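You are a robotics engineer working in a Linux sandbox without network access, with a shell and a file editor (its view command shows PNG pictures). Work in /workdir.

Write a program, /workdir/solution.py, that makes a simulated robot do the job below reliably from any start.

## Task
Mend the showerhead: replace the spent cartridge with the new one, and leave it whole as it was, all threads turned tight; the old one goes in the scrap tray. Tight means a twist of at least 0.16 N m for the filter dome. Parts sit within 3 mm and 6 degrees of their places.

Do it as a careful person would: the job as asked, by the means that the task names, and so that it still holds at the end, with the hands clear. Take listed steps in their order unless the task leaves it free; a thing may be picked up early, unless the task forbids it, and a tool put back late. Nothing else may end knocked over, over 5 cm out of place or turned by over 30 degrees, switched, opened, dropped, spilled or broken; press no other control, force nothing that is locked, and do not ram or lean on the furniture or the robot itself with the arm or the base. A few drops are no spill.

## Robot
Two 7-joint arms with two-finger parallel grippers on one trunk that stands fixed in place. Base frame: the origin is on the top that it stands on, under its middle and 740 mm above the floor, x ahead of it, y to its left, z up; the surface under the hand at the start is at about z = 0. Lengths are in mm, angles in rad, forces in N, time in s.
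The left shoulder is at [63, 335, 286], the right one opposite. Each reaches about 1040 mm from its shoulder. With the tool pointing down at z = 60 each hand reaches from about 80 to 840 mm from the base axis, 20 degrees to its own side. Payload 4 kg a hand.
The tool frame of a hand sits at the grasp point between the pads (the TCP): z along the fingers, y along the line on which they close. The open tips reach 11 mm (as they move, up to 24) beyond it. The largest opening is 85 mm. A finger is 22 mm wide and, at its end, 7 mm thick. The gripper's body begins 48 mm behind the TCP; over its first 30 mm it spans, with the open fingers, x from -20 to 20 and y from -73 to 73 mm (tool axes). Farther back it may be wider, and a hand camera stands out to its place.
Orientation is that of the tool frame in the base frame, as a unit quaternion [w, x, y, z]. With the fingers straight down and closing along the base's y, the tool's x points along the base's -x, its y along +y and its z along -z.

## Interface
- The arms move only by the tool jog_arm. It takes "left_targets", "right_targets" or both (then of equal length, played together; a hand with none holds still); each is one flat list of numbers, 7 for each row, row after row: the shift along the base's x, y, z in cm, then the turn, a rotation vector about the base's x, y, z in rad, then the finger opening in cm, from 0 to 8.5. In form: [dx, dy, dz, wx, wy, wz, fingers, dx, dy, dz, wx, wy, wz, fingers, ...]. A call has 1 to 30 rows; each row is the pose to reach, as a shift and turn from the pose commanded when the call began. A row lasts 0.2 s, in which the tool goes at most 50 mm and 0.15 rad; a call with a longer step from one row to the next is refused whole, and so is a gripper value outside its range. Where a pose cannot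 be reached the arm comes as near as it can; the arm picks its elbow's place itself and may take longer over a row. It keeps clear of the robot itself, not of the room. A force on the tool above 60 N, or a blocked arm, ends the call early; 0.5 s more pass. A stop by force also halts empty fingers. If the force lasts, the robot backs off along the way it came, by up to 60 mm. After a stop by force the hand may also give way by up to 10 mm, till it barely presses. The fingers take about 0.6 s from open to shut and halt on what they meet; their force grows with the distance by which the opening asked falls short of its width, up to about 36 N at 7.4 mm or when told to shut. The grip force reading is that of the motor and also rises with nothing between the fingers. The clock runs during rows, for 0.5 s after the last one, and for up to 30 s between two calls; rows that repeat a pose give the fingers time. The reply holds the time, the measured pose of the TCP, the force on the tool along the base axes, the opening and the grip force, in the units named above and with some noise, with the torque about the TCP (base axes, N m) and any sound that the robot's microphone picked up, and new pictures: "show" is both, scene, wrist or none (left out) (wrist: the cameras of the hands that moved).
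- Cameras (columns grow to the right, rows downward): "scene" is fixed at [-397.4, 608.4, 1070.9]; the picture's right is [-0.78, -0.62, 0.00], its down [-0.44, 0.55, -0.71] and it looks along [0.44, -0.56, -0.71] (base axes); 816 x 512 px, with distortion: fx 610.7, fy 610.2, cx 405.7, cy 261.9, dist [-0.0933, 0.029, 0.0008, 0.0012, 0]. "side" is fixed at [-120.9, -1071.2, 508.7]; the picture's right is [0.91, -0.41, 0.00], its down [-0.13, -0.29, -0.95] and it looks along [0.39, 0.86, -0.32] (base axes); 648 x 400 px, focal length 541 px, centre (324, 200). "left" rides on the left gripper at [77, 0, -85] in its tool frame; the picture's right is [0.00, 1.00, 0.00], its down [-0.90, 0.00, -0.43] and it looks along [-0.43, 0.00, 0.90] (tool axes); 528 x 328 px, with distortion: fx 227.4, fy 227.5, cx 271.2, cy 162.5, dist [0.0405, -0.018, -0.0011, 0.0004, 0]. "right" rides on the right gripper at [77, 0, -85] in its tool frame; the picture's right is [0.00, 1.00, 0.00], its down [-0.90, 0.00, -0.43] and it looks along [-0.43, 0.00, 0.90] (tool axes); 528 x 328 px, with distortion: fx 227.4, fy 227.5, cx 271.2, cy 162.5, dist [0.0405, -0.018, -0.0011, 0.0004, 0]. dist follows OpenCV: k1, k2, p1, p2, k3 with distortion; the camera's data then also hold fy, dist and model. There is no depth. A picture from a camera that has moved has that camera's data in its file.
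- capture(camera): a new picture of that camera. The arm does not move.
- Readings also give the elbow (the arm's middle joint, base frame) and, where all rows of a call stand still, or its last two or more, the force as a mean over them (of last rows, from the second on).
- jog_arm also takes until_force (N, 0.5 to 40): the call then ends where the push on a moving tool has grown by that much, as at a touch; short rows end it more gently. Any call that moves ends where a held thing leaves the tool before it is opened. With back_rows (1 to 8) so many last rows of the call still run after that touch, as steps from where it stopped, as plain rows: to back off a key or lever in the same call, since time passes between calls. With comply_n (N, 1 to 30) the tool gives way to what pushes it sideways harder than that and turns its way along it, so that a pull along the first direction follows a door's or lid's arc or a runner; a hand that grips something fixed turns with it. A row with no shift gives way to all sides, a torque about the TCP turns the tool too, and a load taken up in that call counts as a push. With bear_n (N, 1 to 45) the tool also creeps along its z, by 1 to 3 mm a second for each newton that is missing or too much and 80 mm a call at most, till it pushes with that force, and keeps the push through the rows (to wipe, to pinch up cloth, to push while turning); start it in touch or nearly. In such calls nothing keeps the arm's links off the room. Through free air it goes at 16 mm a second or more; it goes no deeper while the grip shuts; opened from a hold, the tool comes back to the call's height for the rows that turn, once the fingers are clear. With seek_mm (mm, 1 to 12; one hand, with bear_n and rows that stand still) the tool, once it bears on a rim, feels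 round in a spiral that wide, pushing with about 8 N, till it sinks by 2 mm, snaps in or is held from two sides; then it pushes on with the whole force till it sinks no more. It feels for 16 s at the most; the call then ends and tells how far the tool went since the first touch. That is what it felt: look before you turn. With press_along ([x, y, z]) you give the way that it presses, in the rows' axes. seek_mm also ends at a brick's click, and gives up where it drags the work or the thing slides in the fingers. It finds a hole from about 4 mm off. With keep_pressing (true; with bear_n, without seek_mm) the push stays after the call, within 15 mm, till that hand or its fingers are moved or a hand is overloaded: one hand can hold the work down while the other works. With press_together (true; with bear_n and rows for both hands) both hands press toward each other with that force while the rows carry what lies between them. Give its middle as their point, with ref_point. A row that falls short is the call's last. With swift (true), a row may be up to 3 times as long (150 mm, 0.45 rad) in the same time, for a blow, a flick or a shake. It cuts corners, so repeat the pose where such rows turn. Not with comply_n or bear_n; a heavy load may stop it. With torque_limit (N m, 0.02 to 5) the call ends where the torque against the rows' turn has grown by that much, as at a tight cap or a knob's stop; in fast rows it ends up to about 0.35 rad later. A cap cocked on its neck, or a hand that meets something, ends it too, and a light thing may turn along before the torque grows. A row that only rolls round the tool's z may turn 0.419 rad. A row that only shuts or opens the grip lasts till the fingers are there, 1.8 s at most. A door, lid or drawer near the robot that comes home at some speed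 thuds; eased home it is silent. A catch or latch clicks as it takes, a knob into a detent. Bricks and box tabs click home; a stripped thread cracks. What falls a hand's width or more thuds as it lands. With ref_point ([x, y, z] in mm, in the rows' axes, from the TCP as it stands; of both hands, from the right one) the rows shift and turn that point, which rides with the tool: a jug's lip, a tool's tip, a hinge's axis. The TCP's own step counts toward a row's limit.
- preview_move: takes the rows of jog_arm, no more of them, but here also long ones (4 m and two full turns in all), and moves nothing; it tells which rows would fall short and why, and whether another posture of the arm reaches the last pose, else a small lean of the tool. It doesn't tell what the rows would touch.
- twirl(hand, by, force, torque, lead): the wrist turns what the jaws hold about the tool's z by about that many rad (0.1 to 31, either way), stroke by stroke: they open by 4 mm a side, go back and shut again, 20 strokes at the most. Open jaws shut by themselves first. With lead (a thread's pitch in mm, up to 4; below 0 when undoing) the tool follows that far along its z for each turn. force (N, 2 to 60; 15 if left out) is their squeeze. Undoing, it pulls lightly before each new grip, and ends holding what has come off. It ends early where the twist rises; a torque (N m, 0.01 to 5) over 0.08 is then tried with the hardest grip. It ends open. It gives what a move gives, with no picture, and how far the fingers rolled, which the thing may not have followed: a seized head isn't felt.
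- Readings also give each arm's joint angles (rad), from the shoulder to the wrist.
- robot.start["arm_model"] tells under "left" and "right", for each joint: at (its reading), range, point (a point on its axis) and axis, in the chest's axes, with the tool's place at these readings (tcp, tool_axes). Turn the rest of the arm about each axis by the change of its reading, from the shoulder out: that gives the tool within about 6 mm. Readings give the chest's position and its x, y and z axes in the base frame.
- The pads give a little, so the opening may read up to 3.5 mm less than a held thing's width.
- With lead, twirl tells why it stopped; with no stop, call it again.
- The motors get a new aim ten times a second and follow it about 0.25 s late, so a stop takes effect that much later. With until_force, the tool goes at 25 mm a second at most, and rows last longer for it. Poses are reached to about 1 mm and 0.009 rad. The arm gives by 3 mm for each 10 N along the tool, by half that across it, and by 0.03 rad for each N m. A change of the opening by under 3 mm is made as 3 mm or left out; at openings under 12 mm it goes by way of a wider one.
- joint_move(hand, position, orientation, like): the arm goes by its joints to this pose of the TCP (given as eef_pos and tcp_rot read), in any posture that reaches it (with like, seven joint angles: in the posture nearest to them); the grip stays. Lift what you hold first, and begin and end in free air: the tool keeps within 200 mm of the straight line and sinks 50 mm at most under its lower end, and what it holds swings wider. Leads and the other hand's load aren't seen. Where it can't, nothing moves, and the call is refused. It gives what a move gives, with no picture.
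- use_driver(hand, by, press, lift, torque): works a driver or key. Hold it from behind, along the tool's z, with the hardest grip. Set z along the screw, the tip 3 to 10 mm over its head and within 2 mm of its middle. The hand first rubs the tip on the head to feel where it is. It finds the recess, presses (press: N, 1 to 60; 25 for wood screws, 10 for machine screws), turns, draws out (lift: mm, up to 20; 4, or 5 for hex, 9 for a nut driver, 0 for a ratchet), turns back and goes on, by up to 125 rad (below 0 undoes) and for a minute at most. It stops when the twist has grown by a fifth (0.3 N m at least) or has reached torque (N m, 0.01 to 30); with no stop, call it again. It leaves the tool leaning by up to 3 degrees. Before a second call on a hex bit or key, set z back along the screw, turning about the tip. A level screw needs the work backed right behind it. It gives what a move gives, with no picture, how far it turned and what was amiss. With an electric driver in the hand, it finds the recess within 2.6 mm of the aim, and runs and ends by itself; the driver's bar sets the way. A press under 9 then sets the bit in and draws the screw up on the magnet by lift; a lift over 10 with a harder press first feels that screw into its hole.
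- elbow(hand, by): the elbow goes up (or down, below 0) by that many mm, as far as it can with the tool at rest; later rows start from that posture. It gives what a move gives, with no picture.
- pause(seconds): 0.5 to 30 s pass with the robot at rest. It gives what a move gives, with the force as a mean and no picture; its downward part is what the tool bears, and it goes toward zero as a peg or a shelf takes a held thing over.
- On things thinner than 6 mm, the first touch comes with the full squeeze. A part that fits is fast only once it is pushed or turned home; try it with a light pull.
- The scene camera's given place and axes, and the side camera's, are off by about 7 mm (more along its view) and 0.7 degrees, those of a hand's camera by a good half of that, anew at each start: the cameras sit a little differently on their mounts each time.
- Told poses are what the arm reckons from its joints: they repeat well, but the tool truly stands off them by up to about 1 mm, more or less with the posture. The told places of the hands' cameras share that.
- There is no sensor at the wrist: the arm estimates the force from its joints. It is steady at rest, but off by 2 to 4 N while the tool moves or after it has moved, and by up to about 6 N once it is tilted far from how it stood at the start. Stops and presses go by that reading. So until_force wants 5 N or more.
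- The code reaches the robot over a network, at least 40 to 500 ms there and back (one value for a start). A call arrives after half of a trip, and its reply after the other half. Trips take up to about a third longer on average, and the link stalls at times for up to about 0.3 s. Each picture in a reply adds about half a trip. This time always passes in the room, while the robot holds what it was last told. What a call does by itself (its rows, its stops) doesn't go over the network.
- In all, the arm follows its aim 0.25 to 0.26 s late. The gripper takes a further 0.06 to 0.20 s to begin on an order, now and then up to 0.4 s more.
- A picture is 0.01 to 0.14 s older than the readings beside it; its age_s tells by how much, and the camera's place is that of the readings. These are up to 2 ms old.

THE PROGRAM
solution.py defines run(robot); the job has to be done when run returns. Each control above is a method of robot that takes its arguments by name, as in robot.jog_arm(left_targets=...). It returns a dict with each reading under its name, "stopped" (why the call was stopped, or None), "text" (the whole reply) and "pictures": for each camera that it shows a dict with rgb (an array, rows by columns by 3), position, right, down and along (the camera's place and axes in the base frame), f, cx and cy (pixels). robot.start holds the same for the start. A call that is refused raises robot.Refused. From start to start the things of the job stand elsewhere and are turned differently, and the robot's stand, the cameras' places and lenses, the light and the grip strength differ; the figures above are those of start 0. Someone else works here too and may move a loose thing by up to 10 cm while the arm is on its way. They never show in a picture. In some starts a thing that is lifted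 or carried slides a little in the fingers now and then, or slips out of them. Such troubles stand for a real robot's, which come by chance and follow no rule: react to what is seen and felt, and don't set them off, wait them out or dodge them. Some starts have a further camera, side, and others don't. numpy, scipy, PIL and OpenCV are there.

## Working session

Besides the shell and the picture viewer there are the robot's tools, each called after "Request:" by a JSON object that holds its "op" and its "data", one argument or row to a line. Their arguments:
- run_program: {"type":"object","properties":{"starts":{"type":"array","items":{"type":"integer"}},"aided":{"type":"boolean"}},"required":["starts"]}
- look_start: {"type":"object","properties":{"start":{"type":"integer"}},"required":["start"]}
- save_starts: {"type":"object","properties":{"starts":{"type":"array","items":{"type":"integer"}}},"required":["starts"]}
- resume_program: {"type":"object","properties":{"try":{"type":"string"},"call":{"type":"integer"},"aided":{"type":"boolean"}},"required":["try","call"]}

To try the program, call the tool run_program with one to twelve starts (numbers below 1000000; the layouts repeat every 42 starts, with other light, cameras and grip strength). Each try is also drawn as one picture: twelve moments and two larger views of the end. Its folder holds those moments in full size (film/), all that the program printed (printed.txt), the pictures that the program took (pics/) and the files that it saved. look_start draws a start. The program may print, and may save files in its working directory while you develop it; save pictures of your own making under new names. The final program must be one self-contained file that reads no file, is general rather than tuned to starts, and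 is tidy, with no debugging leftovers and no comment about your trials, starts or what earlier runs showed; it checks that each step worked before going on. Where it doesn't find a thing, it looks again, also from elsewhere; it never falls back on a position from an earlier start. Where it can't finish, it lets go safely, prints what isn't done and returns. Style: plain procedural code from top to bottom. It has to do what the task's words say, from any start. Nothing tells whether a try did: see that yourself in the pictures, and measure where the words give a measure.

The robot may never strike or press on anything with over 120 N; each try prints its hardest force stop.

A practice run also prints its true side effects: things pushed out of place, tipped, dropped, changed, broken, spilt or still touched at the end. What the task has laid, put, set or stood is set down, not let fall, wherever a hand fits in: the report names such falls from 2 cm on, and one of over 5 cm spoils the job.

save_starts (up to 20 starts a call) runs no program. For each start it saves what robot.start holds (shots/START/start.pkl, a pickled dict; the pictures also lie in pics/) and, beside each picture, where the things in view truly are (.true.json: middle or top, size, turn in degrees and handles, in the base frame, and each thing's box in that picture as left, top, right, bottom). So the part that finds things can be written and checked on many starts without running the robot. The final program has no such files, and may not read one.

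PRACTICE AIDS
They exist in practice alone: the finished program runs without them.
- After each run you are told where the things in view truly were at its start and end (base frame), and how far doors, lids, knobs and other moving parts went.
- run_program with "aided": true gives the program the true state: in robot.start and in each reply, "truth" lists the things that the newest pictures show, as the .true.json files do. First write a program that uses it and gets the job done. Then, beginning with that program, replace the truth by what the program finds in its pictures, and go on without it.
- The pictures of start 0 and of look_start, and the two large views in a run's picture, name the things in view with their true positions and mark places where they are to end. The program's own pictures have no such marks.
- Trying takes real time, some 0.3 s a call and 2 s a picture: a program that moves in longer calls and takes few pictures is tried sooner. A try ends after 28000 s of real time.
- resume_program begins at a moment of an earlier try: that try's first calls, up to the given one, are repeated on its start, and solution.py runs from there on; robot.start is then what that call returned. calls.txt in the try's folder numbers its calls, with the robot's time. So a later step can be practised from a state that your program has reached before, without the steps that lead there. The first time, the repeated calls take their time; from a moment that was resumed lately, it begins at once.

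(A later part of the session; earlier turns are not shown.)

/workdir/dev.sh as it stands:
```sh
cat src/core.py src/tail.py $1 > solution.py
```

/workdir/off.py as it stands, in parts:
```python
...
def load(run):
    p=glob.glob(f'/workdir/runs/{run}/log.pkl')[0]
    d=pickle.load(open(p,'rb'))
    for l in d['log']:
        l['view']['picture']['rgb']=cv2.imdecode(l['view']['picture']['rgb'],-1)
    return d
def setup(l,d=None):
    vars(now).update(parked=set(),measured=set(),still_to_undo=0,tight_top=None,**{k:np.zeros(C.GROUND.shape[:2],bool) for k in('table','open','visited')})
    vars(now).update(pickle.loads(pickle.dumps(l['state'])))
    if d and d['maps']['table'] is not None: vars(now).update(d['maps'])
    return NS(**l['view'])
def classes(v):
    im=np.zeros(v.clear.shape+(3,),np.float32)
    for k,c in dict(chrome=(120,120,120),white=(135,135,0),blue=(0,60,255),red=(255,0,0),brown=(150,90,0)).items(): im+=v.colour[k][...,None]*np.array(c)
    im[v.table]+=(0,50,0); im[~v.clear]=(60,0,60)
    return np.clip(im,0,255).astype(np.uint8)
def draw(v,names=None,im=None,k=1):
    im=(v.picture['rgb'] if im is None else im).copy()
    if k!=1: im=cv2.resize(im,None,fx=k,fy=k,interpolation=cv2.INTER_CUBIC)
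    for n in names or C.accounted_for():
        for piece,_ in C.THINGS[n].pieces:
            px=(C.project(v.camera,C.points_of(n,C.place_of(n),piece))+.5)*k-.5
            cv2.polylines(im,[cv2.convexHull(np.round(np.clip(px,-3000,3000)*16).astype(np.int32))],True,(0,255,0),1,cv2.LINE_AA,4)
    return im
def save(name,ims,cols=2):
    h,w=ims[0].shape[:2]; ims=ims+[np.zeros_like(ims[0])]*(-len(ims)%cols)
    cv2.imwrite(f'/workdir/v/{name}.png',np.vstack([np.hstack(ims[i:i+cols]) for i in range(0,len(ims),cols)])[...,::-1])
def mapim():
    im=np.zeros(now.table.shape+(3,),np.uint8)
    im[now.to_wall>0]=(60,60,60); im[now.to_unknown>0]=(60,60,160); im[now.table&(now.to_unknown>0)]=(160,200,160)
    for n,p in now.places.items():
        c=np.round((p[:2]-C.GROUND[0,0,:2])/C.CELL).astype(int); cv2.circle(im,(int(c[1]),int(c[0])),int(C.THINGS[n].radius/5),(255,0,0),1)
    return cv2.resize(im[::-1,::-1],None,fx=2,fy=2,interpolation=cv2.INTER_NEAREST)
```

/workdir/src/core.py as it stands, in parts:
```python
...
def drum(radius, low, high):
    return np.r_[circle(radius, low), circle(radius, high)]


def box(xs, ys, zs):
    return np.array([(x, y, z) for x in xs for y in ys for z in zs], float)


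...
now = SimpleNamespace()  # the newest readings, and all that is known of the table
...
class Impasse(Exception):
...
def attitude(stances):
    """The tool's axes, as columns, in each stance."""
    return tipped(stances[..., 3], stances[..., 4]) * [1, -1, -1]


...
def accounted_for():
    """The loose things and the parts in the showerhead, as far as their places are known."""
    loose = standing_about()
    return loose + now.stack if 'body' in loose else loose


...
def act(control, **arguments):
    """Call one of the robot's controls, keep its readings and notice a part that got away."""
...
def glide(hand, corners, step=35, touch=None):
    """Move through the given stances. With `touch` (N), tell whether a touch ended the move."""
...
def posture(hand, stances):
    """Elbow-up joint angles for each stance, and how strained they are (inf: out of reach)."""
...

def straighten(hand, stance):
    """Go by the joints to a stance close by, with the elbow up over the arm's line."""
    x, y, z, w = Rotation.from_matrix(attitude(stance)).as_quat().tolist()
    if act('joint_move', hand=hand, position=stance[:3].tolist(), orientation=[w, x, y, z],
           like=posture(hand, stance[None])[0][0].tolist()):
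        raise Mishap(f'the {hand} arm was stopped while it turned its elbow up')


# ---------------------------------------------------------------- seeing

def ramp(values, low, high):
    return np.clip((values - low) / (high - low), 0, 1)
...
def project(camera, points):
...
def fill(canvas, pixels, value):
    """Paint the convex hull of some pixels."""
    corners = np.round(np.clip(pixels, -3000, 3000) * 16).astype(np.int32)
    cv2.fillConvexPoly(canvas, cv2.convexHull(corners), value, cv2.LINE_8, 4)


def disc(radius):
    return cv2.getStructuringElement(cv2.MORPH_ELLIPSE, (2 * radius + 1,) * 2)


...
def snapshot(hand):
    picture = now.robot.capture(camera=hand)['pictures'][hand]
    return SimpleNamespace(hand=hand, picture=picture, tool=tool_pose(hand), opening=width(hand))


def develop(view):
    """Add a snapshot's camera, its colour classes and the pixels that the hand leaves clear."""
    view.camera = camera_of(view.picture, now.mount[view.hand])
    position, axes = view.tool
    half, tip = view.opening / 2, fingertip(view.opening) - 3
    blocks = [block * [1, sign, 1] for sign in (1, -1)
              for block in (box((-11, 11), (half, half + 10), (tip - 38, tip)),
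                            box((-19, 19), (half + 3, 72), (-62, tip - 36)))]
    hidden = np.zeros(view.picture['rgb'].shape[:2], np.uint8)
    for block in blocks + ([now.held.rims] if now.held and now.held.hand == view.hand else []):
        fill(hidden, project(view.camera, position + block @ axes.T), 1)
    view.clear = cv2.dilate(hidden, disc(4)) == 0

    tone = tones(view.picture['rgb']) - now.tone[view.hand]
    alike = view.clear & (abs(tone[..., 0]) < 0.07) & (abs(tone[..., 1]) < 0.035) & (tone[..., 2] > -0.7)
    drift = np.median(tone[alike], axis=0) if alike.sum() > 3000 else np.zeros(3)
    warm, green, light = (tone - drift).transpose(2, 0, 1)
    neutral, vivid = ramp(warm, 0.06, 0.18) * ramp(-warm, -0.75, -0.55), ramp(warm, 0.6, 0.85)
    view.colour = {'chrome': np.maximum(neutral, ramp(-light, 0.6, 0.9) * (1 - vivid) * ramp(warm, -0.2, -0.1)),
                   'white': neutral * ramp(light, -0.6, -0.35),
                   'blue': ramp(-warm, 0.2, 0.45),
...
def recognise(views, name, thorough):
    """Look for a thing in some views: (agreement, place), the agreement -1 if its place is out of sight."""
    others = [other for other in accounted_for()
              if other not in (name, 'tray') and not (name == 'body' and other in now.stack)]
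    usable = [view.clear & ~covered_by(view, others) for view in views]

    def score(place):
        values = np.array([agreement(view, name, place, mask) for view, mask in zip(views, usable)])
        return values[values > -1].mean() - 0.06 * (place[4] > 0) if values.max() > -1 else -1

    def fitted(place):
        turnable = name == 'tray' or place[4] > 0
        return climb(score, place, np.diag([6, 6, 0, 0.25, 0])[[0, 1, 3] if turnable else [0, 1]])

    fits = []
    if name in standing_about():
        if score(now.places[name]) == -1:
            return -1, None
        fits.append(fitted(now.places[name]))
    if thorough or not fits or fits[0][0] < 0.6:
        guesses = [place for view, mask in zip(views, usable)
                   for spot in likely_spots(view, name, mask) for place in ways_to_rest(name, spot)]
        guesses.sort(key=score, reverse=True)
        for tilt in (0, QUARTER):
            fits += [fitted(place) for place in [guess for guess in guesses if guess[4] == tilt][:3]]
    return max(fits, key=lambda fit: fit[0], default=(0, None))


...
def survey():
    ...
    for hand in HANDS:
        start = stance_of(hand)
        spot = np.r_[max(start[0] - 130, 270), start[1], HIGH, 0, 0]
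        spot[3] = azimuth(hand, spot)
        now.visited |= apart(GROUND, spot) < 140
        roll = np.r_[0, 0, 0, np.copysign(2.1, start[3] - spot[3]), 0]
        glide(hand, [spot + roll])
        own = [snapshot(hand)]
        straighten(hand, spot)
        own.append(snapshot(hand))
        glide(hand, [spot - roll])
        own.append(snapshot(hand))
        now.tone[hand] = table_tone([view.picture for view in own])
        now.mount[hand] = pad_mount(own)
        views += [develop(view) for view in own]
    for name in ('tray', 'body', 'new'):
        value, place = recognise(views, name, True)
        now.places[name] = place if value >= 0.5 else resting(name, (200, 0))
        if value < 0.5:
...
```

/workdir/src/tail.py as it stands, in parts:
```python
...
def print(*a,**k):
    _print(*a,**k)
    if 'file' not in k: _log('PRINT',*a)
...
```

```bash
cd /workdir
cat runs/022_start53/log.txt | cut -c1-220 | head -20; grep -E 'OBS|PRINT|plan_move n|< plan' runs/022_start42/log.txt | cut -c1-330 | tail -32; grep -E 'OBS|PRINT|< plan|preview' runs/022_start45/log.txt | cut -c1-300 | tail -34 | head -12
```

```text
[   0.0] > survey
[   1.3]   jog_ l 3  [409.8  436.1  360.2    3.14   0.  ] w 85.1 F [-0.2, 1.1, -0.2] Mz 0.01 
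[   2.3]   jog_ r 1  [375.2   24.3  360.1    3.14  -0.  ] w 85.1 F [-0.2, 1.6, -1.8] Mz -0.11 
[   4.2]   jog_ l 5  [279.8  434.9  360.1    2.55  -0.  ] w 85.1 F [1.4, 1.3, 1.6] Mz 0.06 
[   4.2]   join l 0  [279.8  434.9  360.1    2.55  -0.  ] w 85.1 F [1.4, 1.3, 1.6] Mz 0.06 
[   4.2] PRINT Stopped: joint_move was refused: it found no way there; nothing moved. Not done: take the dome off; take the strainer cap off; put the spent cartridge in the scrap tray; put the new cartridge in; put the s
[   4.2] > recover
[   7.2]   paus l 0 {'seconds': 1.5} [280.2  435.3  360.1    2.55  -0.  ] w 85.1 F [1.3, 1.6, 1.6] Mz 0.03 
[   8.6]   jog_ r 3  [375.1   24.3  360.1    3.14  -0.  ] w 85.1 F [-0.4, 1.4, -1.6] Mz -0.08 
[   9.5]   jog_ r 1  [375.1   24.3  360.     3.14  -0.  ] w 85.1 F [-0.4, 1.4, -1.6] Mz -0.09 
[  10.9]   jog_ l 3  [280.2  435.3  360.1    2.55  -0.  ] w 85.1 F [1.4, 1.7, 1.6] Mz 0.03 
[  11.9]   jog_ l 1  [280.2  435.3  360.1    2.55  -0.  ] w 85.1 F [1.3, 1.7, 1.5] Mz 0.02 
[  11.9] < recover None 0.0s
[  11.9] > park right
[  11.9] Traceback (most recent call last):
  File "solution.py", line 1390, in run
    try: _run0(robot)
         ~~~~~^^^^^^^
  File "solution.py", line 1326, in run
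    park(hand)
[ 457.3] < plan_move None 0.0s
[ 457.3] > plan_move new table
[ 457.3] < plan_move namespace(hand='left', grasp=array([ 200.12, -250.13,   58.5 ,   -1.31,    0.  ]), rise=45, pitch=0, goal='table') 0.6s
[ 459.8] OBS#75 l new body[52.6, -327.0, 31.0, 0.0, 0.0] err[-139.4, -289.0] tilt0 new[200.1, -250.2, 33.5, 0.0, 0.0] err[0.1, -0.2] tilt0 lost  stack [] 0.2s
[ 463.3] OBS#76 l None new[200.1, -250.0, 33.5, 0.0, 0.0] err[0.1, -0.0] tilt0 lost  stack [] 0.1s
[ 467.2] OBS#77 l table  lost  stack [] 0.1s
[ 475.6] OBS#78 l new body[52.6, -327.0, 31.0, 0.0, 0.0] err[-139.4, -289.0] tilt0 new[200.4, -250.1, 33.5, 0.0, 0.0] err[-0.6, -0.1] tilt0 lost  stack [] 0.2s
[ 475.6] > plan_move new body
[ 475.6] < plan_move None 0.0s
[ 475.6] > plan_move new table
[ 475.6] < plan_move namespace(hand='left', grasp=array([ 200.38, -250.1 ,   58.5 ,   -1.31,    0.  ]), rise=45, pitch=0, goal='table') 0.6s
[ 478.1] OBS#79 l new body[52.6, -327.0, 31.0, 0.0, 0.0] err[-139.4, -289.0] tilt0 new[200.2, -250.0, 33.0, 0.0, 0.0] err[-0.8, -0.0] tilt0 lost  stack [] 0.2s
[ 481.6] OBS#80 l None new[200.5, -249.5, 33.0, 0.0, 0.0] err[-0.5, 0.5] tilt0 lost  stack [] 0.1s
[ 485.6] OBS#81 l table  lost  stack [] 0.1s
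[ 493.9] OBS#82 l new body[53.3, -326.3, 31.0, 0.0, 0.0] err[-138.7, -288.3] tilt0 new[200.2, -250.3, 33.5, 0.0, 0.0] err[0.2, -0.3] tilt0 lost  stack [] 0.2s
[ 493.9] > plan_move new body
[ 493.9] < plan_move None 0.0s
[ 493.9] > plan_move new table
[ 493.9] < plan_move namespace(hand='left', grasp=array([ 200.15, -250.32,   58.5 ,   -1.31,    0.  ]), rise=45, pitch=0, goal='table') 0.6s
[ 496.3] OBS#83 l new body[53.3, -326.3, 31.0, 0.0, 0.0] err[-138.7, -288.3] tilt0 new[199.8, -250.1, 33.0, 0.0, 0.0] err[-0.2, -0.1] tilt0 lost  stack [] 0.2s
[ 499.9] OBS#84 l None new[199.6, -249.6, 33.0, 0.0, 0.0] err[-0.4, 0.4] tilt0 lost  stack [] 0.1s
[ 503.8] OBS#85 l table  lost  stack [] 0.1s
[ 512.5] OBS#86 l new body[53.3, -327.0, 31.0, 0.0, 0.0] err[-138.7, -289.0] tilt0 new[200.2, -250.4, 33.5, 0.0, 0.0] err[0.2, 0.6] tilt0 lost  stack [] 0.2s
[ 512.5] > plan_move new body
[ 512.5] < plan_move None 0.0s
[ 512.5] > plan_move new table
[ 512.5] < plan_move namespace(hand='left', grasp=array([ 200.2 , -250.39,   58.5 ,   -1.31,    0.  ]), rise=45, pitch=0, goal='table') 0.6s
[ 515.0] OBS#87 l new body[53.3, -326.3, 31.0, 0.0, 0.0] err[-138.7, -288.3] tilt0 new[200.2, -250.2, 33.0, 0.0, 0.0] err[0.2, 0.8] tilt0 lost  stack [] 0.2s
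[ 518.5] OBS#88 l None new[200.1, -249.9, 33.0, 0.0, 0.0] err[0.1, 1.1] tilt0 lost  stack [] 0.1s
[ 522.6] OBS#89 l table  lost  stack [] 0.1s
[ 531.1] OBS#90 l new body[52.6, -326.3, 31.0, 0.0, 0.0] err[-139.4, -288.3] tilt0 new[199.5, -250.5, 33.5, 0.0, 0.0] err[-0.5, 0.5] tilt0 lost  stack [] 0.2s
[ 531.1] PRINT Stopped: could not put the new cartridge in. Not done: put the new cartridge in; put the strainer cap back; screw the dome on tight
[ 361.7] < plan_move None 0.0s
[ 361.7] < plan_move None 0.0s
[ 361.7] PRINT no hand can take the dome where it is
[ 366.5] < plan_move None 0.0s
[ 366.5] < plan_move None 0.0s
[ 366.5] PRINT no hand can take the dome where it is
[ 371.3] < plan_move None 0.0s
[ 371.3] < plan_move None 0.0s
[ 371.3] PRINT no hand can take the dome where it is
[ 376.2] < plan_move None 0.0s
[ 376.2] < plan_move None 0.0s
[ 376.2] PRINT no hand can take the dome where it is
```

```bash
cd /workdir && cat > t6.py <<'E'
from off import *
d=load('022_start45'); L=d['log']
v=setup(L[-1],d); print(now.places,now.stack,now.lost,now.worker)
C.develop(v); save('a',[draw(v),classes(v)]); save('b',[mapim()],1)
d=load('022_start47'); L=d['log']; ims=[]
for i in (29,30,31,32):
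    v=setup(L[i],d); C.develop(v); ims+=[draw(v,[n for n in C.accounted_for()]),classes(v)]
save('c',ims,4)
E
python t6.py; grep -E 'OBS' runs/022_start45/log.txt | grep dome\\[ | cut -c1-330 | tail -3
```

```text
{'tray': array([ 264.  , -329.5 ,   15.  ,   -0.82,    0.  ]), 'body': array([ 133.02, -132.88,   31.  ,    0.  ,    0.  ]), 'new': array([ 133.21, -133.97,   61.3 ,    0.  ,    0.  ]), 'dome': array([280.95, -70.56,  41.5 ,   0.  ,   0.  ]), 'cap': array([ 133.38, -133.17,   91.9 ,    0.  ,    0.  ]), 'spent': array([ 264.48, -330.75,   37.49,    0.  ,    0.  ])} ['new', 'cap'] set() left
[ 324.9] OBS#33 l body body[133.4, -132.8, 31.0, 0.0, 0.0] err[0.4, 0.2] tilt0 dome[281.5, -70.4, 41.5, 0.0, 0.0] err[1.5, 0.6] tilt0 lost  stack ['new'] 0.2s
[ 336.4] OBS#35 l body body[133.0, -132.9, 31.0, 0.0, 0.0] err[0.0, 0.1] tilt0 dome[281.0, -70.6, 41.5, 0.0, 0.0] err[1.0, 0.4] tilt0 lost {'cap'} stack ['new', 'cap'] 0.2s
[ 339.8] OBS#36 l dome dome[46.8, -44.0, 41.5, 0.0, 0.0] err[-233.2, 27.0] tilt0 lost  stack ['new', 'cap'] 0.3s
```

View /workdir/v/c.png

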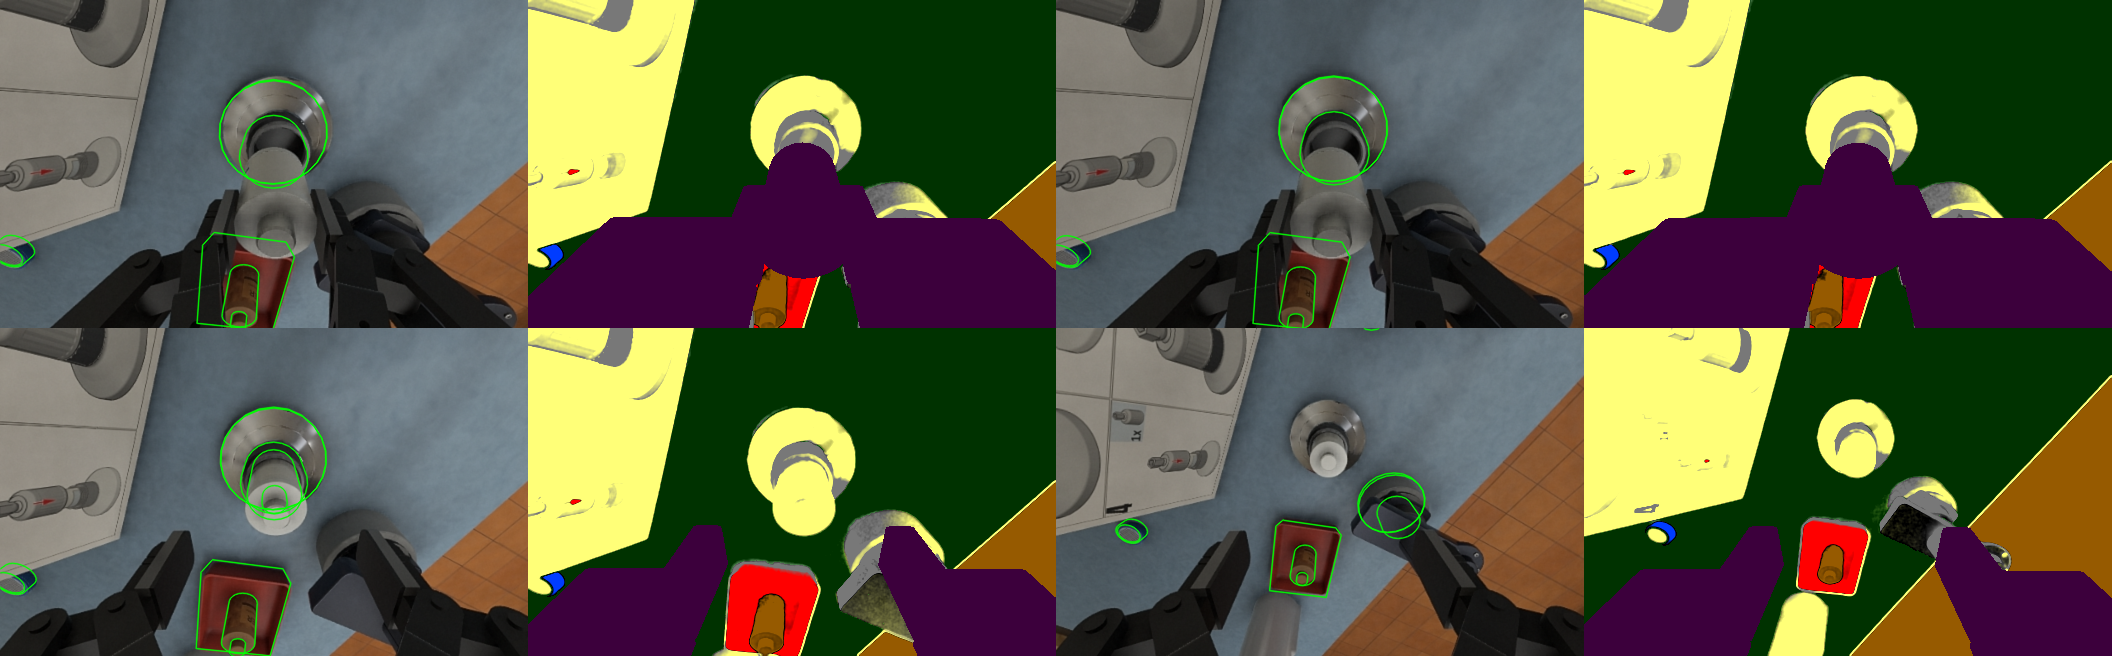

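View /workdir/v/a.png

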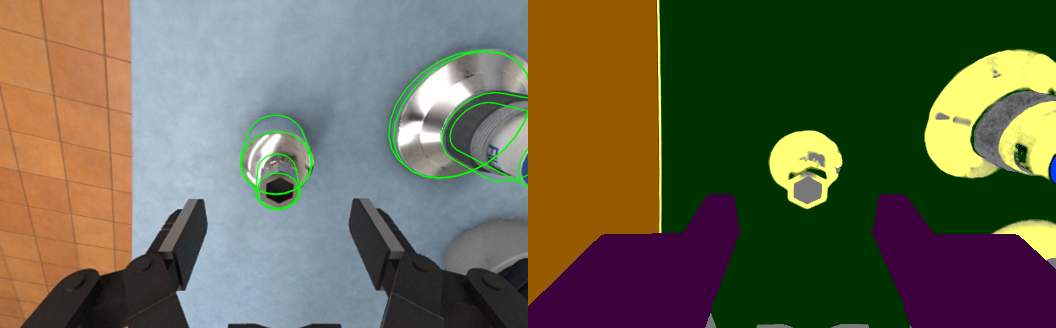

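```bash
cd /workdir && grep -h -o 'heard[^[]*' runs/022_*/log.txt | sort | uniq -c; python - <<'E'
s=open('src/core.py').read()
s=s.replace('''    view.clear = cv2.dilate(hidden, disc(4)) == 0
''','''    for block in robot_blocks():
        if ((block - view.camera.position) @ view.camera.axes[:, 2]).min() > 15:
            fill(hidden, project(view.camera, block), 1)
    view.clear = cv2.dilate(hidden, disc(4)) == 0
''')
s=s.replace('''def develop(view):
    """Add a snapshot's camera, its colour classes and the pixels that the hand leaves clear."""''','''def robot_blocks():
    """Convex blocks round the mast and the arms' bases."""
    blocks = [drum(54, 0, 40), drum(46, 40, 80), box((-110, 0), (-30, 30), (75, 112)), box((0, 80), (-30, 30), (75, 112))]
    blocks += [drum(22, z, z + 40) - [0.33 * (z - 80), 0, 0] for z in range(100, 400, 40)]
    return blocks + [drum(48, z, z + 40) + shoulder * [1, 1, 0]
                     for shoulder in now.shoulder.values() for z in range(0, 320, 40)]


def develop(view):
    """Add a snapshot's camera, its colour classes and the pixels that the robot leaves clear."""''')
open('src/core.py','w').write(s)
E
cat > t6.py <<'E'
from off import *
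ims=[]
for run,idx in (('022_start45',(1,2,4,36)),('022_start47',(1,2,5,31,32)),('022_start54',(1,2,6))):
    d=load(run); L=d['log']
    for i in idx:
        v=setup(L[i],d); vars(now).update(mount=L[-1]['state']['mount'],tone=L[-1]['state']['tone']); C.develop(v)
        im=v.picture['rgb'].copy(); e=cv2.morphologyEx(v.clear.astype(np.uint8),cv2.MORPH_GRADIENT,np.ones((2,2),np.uint8))>0; im[e]=(0,255,0); ims.append(im)
save('c',ims,3)
E
python t6.py
```

```text
(no output)
```

View /workdir/v/c.png

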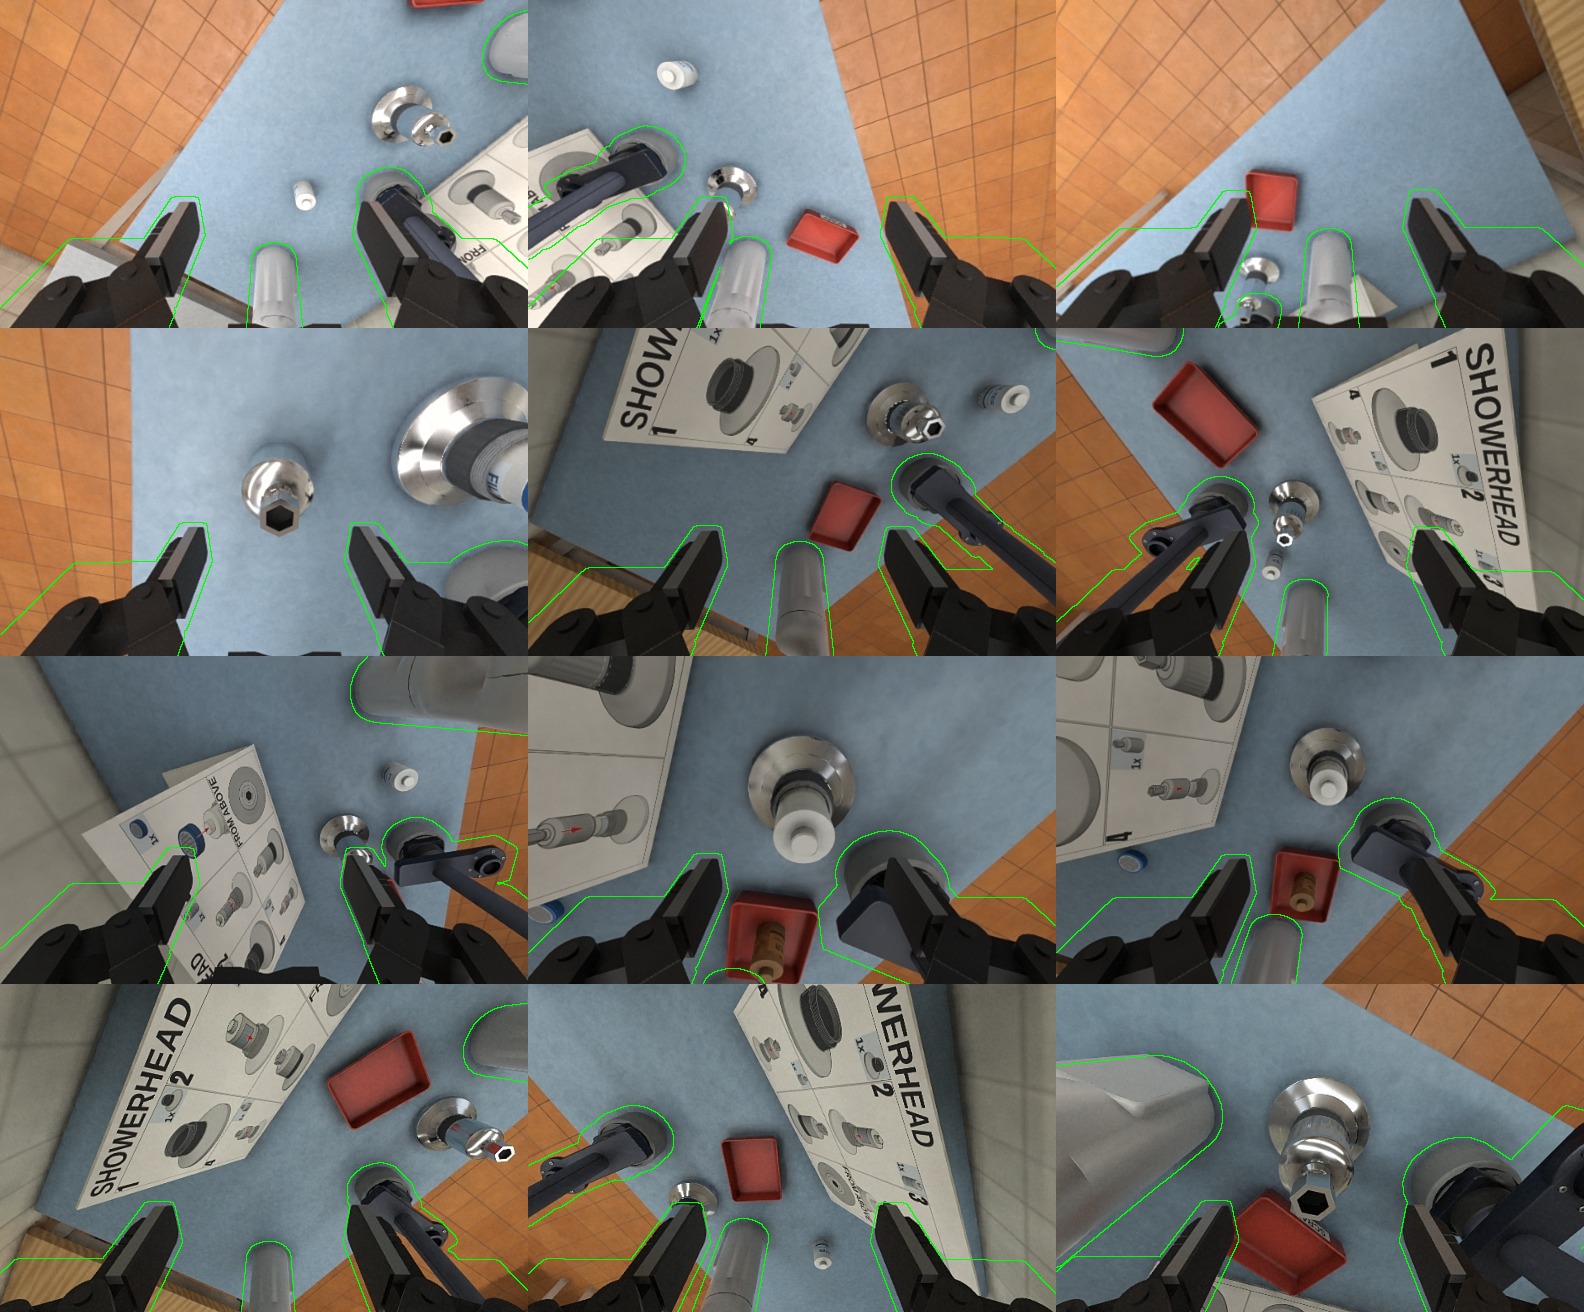

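```bash
cd /workdir && python - <<'E'
s=open('src/core.py').read()
a=s.index("def straighten(hand, stance):"); b=s.index("# ---------------------------------------------------------------- seeing")
s=s[:a]+'''def straighten(hand, stance):
    """Go by the joints to a stance close by, with the elbow up over the arm's line. Tells whether it went."""
    x, y, z, w = Rotation.from_matrix(attitude(stance)).as_quat().tolist()
    try:
        return not act('joint_move', hand=hand, position=stance[:3].tolist(), orientation=[w, x, y, z],
                       like=posture(hand, stance[None])[0][0].tolist())
    except Mishap:
        return False


'''+s[b:]
s=s.replace('''        straighten(hand, spot)
        own.append(snapshot(hand))
''','''        if not straighten(hand, spot):
            glide(hand, [spot])
            straighten(hand, spot)
        own.append(snapshot(hand))
''')
s=s.replace("        fits.append(fitted(now.places[name]))\n    if thorough or not fits or fits[0][0] < 0.6:","        value, place = fitted(now.places[name])\n        fits.append((value + 0.1, place))\n    if thorough or not fits or fits[0][0] < 0.7:")
open('src/core.py','w').write(s)
E
cat > x_survey.py <<'E'

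def persist(*a): pass
E
sh dev.sh x_survey.py
```

```text
(no output)
```

Request:
{"op": "run_program", "data": {
  "starts": [53,55,56,57,58,59,60,61,62,63,64,65],
  "aided": true
}}

```text
start 53: the program ran to its end; ended at 57 s after 26 calls; force stops 0; side effects: none; picture: runs/023_start53/film.png
truly, at the start (base frame, mm): showerhead body middle [132.0, 92.0, 31.0], turned 61.0 degrees; new cartridge middle [1.0, 175.0, 33.0], turned -2.0 degrees; filter dome middle [132.0, 92.0, 94.0], turned 61.0 degrees; shower scrap top [133.0, -107.0, 4.0], turned 108.0 degrees; scrap tray middle [133.0, -107.0, 15.0], turned 108.0 degrees
truly, at the end (base frame, mm): showerhead body middle [132.0, 92.0, 31.0], turned 61.0 degrees; new cartridge middle [1.0, 175.0, 33.0], turned -2.0 degrees; filter dome middle [132.0, 92.0, 94.0], turned 61.0 degrees; shower scrap top [133.0, -107.0, 4.0], turned 108.0 degrees
The showerhead is mended.

start 55: the program ran to its end; ended at 46 s after 25 calls; force stops 0; side effects: none; picture: runs/023_start55/film.png
truly, at the start (base frame, mm): showerhead body middle [222.0, 301.0, 31.0], turned -128.0 degrees; new cartridge middle [21.0, 115.0, 33.0], turned -136.0 degrees; filter dome middle [222.0, 301.0, 94.0], turned -128.0 degrees; shower scrap top [186.0, 565.0, 4.0], turned -51.0 degrees; leaflet middle [464.0, 233.0, 133.0], turned -97.0 degrees; scrap tray middle [186.0, 565.0, 15.0], turned -51.0 degrees
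truly, at the end (base frame, mm): showerhead body middle [222.0, 301.0, 31.0], turned -128.0 degrees; new cartridge middle [21.0, 115.0, 33.0], turned -136.0 degrees; filter dome middle [222.0, 301.0, 94.0], turned -128.0 degrees; shower scrap top [186.0, 565.0, 4.0], turned -51.0 degrees; scrap tray middle [186.0, 565.0, 15.0], turned -51.0 degrees
The showerhead is mended.

start 56: the program ran to its end; ended at 45 s after 24 calls; force stops 0; side effects: none; picture: runs/023_start56/film.png
truly, at the start (base frame, mm): showerhead body middle [294.0, 304.0, 31.0], turned -124.0 degrees; new cartridge middle [99.0, 224.0, 33.0], turned 125.0 degrees; filter dome middle [294.0, 304.0, 94.0], turned -124.0 degrees; shower scrap top [425.0, 534.0, 4.0], turned -157.0 degrees; scrap tray middle [425.0, 534.0, 15.0], turned -157.0 degrees; leaflet middle [533.0, 180.0, 133.0], turned -127.0 degrees
truly, at the end (base frame, mm): showerhead body middle [294.0, 304.0, 31.0], turned -124.0 degrees; new cartridge middle [99.0, 224.0, 33.0], turned 125.0 degrees; filter dome middle [294.0, 304.0, 94.0], turned -124.0 degrees; shower scrap top [425.0, 534.0, 4.0], turned -157.0 degrees
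The showerhead is mended.

start 57: the program ran to its end; ended at 61 s after 25 calls; force stops 0; side effects: none; picture: runs/023_start57/film.png
truly, at the start (base frame, mm): showerhead body middle [231.0, 40.0, 31.0], turned -52.0 degrees; new cartridge middle [57.0, -84.0, 33.0], turned -120.0 degrees; filter dome middle [231.0, 40.0, 94.0], turned -52.0 degrees; shower scrap top [217.0, 227.0, 4.0], turned -75.0 degrees; leaflet middle [496.0, 18.0, 133.0], turned -95.0 degrees; scrap tray middle [217.0, 227.0, 15.0], turned -75.0 degrees
truly, at the end (base frame, mm): showerhead body middle [231.0, 40.0, 31.0], turned -52.0 degrees; new cartridge middle [57.0, -84.0, 33.0], turned -120.0 degrees; filter dome middle [231.0, 40.0, 94.0], turned -52.0 degrees; shower scrap top [217.0, 227.0, 4.0], turned -75.0 degrees
The showerhead is mended.

start 58: the program ran to its end; ended at 58 s after 25 calls; force stops 0; side effects: none; picture: runs/023_start58/film.png
truly, at the start (base frame, mm): showerhead body middle [222.0, -8.0, 31.0], turned -81.0 degrees; new cartridge middle [124.0, -254.0, 33.0], turned -18.0 degrees; filter dome middle [222.0, -8.0, 94.0], turned -81.0 degrees; shower scrap top [250.0, 210.0, 4.0], turned -97.0 degrees; leaflet middle [465.0, 87.0, 133.0], turned -97.0 degrees; scrap tray middle [250.0, 210.0, 15.0], turned -97.0 degrees
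truly, at the end (base frame, mm): showerhead body middle [222.0, -8.0, 31.0], turned -81.0 degrees; new cartridge middle [124.0, -254.0, 33.0], turned -18.0 degrees; filter dome middle [222.0, -8.0, 94.0], turned -81.0 degrees; shower scrap top [250.0, 210.0, 4.0], turned -97.0 degrees
The showerhead is mended.

start 59: the program ran to its end; ended at 50 s after 26 calls; force stops 0; side effects: none; picture: runs/023_start59/film.png
truly, at the start (base frame, mm): showerhead body middle [103.0, -148.0, 31.0], turned -146.0 degrees; new cartridge middle [248.0, -148.0, 33.0], turned 66.0 degrees; filter dome middle [103.0, -148.0, 94.0], turned -146.0 degrees; shower scrap top [231.0, 33.0, 4.0], turned -70.0 degrees; leaflet middle [446.0, -16.0, 133.0], turned -91.0 degrees; scrap tray middle [231.0, 33.0, 15.0], turned -70.0 degrees
truly, at the end (base frame, mm): showerhead body middle [103.0, -148.0, 31.0], turned -146.0 degrees; new cartridge middle [248.0, -148.0, 33.0], turned 66.0 degrees; filter dome middle [103.0, -148.0, 94.0], turned -146.0 degrees; shower scrap top [231.0, 33.0, 4.0], turned -70.0 degrees
The showerhead is mended.

start 60: the program ran to its end; ended at 58 s after 28 calls; force stops 0; side effects: none; picture: runs/023_start60/film.png
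truly, at the start (base frame, mm): showerhead body middle [144.0, -50.0, 31.0], turned -61.0 degrees; new cartridge middle [100.0, -228.0, 33.0], turned 149.0 degrees; filter dome middle [144.0, -50.0, 94.0], turned -61.0 degrees; leaflet middle [452.0, -19.0, 133.0], turned -110.0 degrees
truly, at the end (base frame, mm): showerhead body middle [144.0, -50.0, 31.0], turned -61.0 degrees; new cartridge middle [100.0, -228.0, 33.0], turned 149.0 degrees; filter dome middle [144.0, -50.0, 94.0], turned -61.0 degrees; shower scrap top [106.0, 122.0, 4.0], turned -85.0 degrees
The showerhead is mended.

start 61: the program ran to its end; ended at 53 s after 25 calls; force stops 0; side effects: none; picture: runs/023_start61/film.png
truly, at the start (base frame, mm): showerhead body middle [195.0, 330.0, 31.0], turned 55.0 degrees; new cartridge middle [32.0, 172.0, 33.0], turned -137.0 degrees; filter dome middle [195.0, 330.0, 94.0], turned 55.0 degrees; shower scrap top [196.0, 16.0, 4.0], turned 122.0 degrees; scrap tray middle [196.0, 16.0, 15.0], turned 122.0 degrees
truly, at the end (base frame, mm): showerhead body middle [195.0, 330.0, 31.0], turned 55.0 degrees; new cartridge middle [32.0, 172.0, 33.0], turned -137.0 degrees; filter dome middle [195.0, 330.0, 94.0], turned 55.0 degrees; shower scrap top [196.0, 16.0, 4.0], turned 122.0 degrees; leaflet middle [-168.0, 367.0, 133.0], turned 76.0 degrees
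The showerhead is mended.

start 62: the program ran to its end; ended at 59 s after 25 calls; force stops 0; side effects: none; picture: runs/023_start62/film.png
truly, at the start (base frame, mm): showerhead body middle [224.0, -44.0, 31.0], turned -127.0 degrees; new cartridge middle [235.0, -164.0, 33.0], turned -158.0 degrees; filter dome middle [224.0, -44.0, 94.0], turned -127.0 degrees; shower scrap top [110.0, 175.0, 4.0], turned -84.0 degrees; leaflet middle [430.0, -135.0, 133.0], turned -92.0 degrees; scrap tray middle [110.0, 175.0, 15.0], turned -84.0 degrees
truly, at the end (base frame, mm): showerhead body middle [224.0, -44.0, 31.0], turned -127.0 degrees; new cartridge middle [235.0, -164.0, 33.0], turned -158.0 degrees; filter dome middle [224.0, -44.0, 94.0], turned -127.0 degrees; shower scrap top [110.0, 175.0, 4.0], turned -84.0 degrees
The showerhead is mended.

start 63: the program ran to its end; ended at 58 s after 26 calls; force stops 0; side effects: none; picture: runs/023_start63/film.png
truly, at the start (base frame, mm): showerhead body middle [220.0, -243.0, 31.0], turned -63.0 degrees; new cartridge middle [99.0, -44.0, 33.0], turned -116.0 degrees; filter dome middle [220.0, -243.0, 94.0], turned -63.0 degrees; shower scrap top [210.0, 161.0, 4.0], turned -118.0 degrees; leaflet middle [458.0, 4.0, 133.0], turned -78.0 degrees
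truly, at the end (base frame, mm): showerhead body middle [220.0, -243.0, 31.0], turned -63.0 degrees; new cartridge middle [99.0, -44.0, 33.0], turned -116.0 degrees; filter dome middle [220.0, -243.0, 94.0], turned -63.0 degrees; shower scrap top [210.0, 161.0, 4.0], turned -118.0 degrees
The showerhead is mended.

start 64: the program ran to its end; ended at 51 s after 25 calls; force stops 0; side effects: none; picture: runs/023_start64/film.png
truly, at the start (base frame, mm): showerhead body middle [204.0, -58.0, 31.0], turned -127.0 degrees; new cartridge middle [209.0, -267.0, 33.0], turned 1.0 degrees; filter dome middle [204.0, -58.0, 94.0], turned -127.0 degrees; shower scrap top [156.0, 143.0, 4.0], turned -83.0 degrees; leaflet middle [492.0, 7.0, 133.0], turned -84.0 degrees
truly, at the end (base frame, mm): showerhead body middle [204.0, -58.0, 31.0], turned -127.0 degrees; new cartridge middle [209.0, -267.0, 33.0], turned 1.0 degrees; filter dome middle [204.0, -58.0, 94.0], turned -127.0 degrees; shower scrap top [156.0, 143.0, 4.0], turned -83.0 degrees
The showerhead is mended.

start 65: the program ran to its end; ended at 48 s after 26 calls; force stops 0; side effects: none; picture: runs/023_start65/film.png
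truly, at the start (base frame, mm): showerhead body middle [31.0, 171.0, 31.0], turned -114.0 degrees; new cartridge middle [107.0, -29.0, 33.0], turned 151.0 degrees; filter dome middle [31.0, 171.0, 94.0], turned -114.0 degrees; shower scrap top [183.0, 133.0, 4.0], turned -82.0 degrees; leaflet middle [430.0, 150.0, 133.0], turned -82.0 degrees; scrap tray middle [183.0, 133.0, 15.0], turned -82.0 degrees
truly, at the end (base frame, mm): showerhead body middle [31.0, 171.0, 31.0], turned -114.0 degrees; new cartridge middle [107.0, -29.0, 33.0], turned 151.0 degrees; filter dome middle [31.0, 171.0, 94.0], turned -114.0 degrees; shower scrap top [183.0, 133.0, 4.0], turned -82.0 degrees
The showerhead is mended.
```

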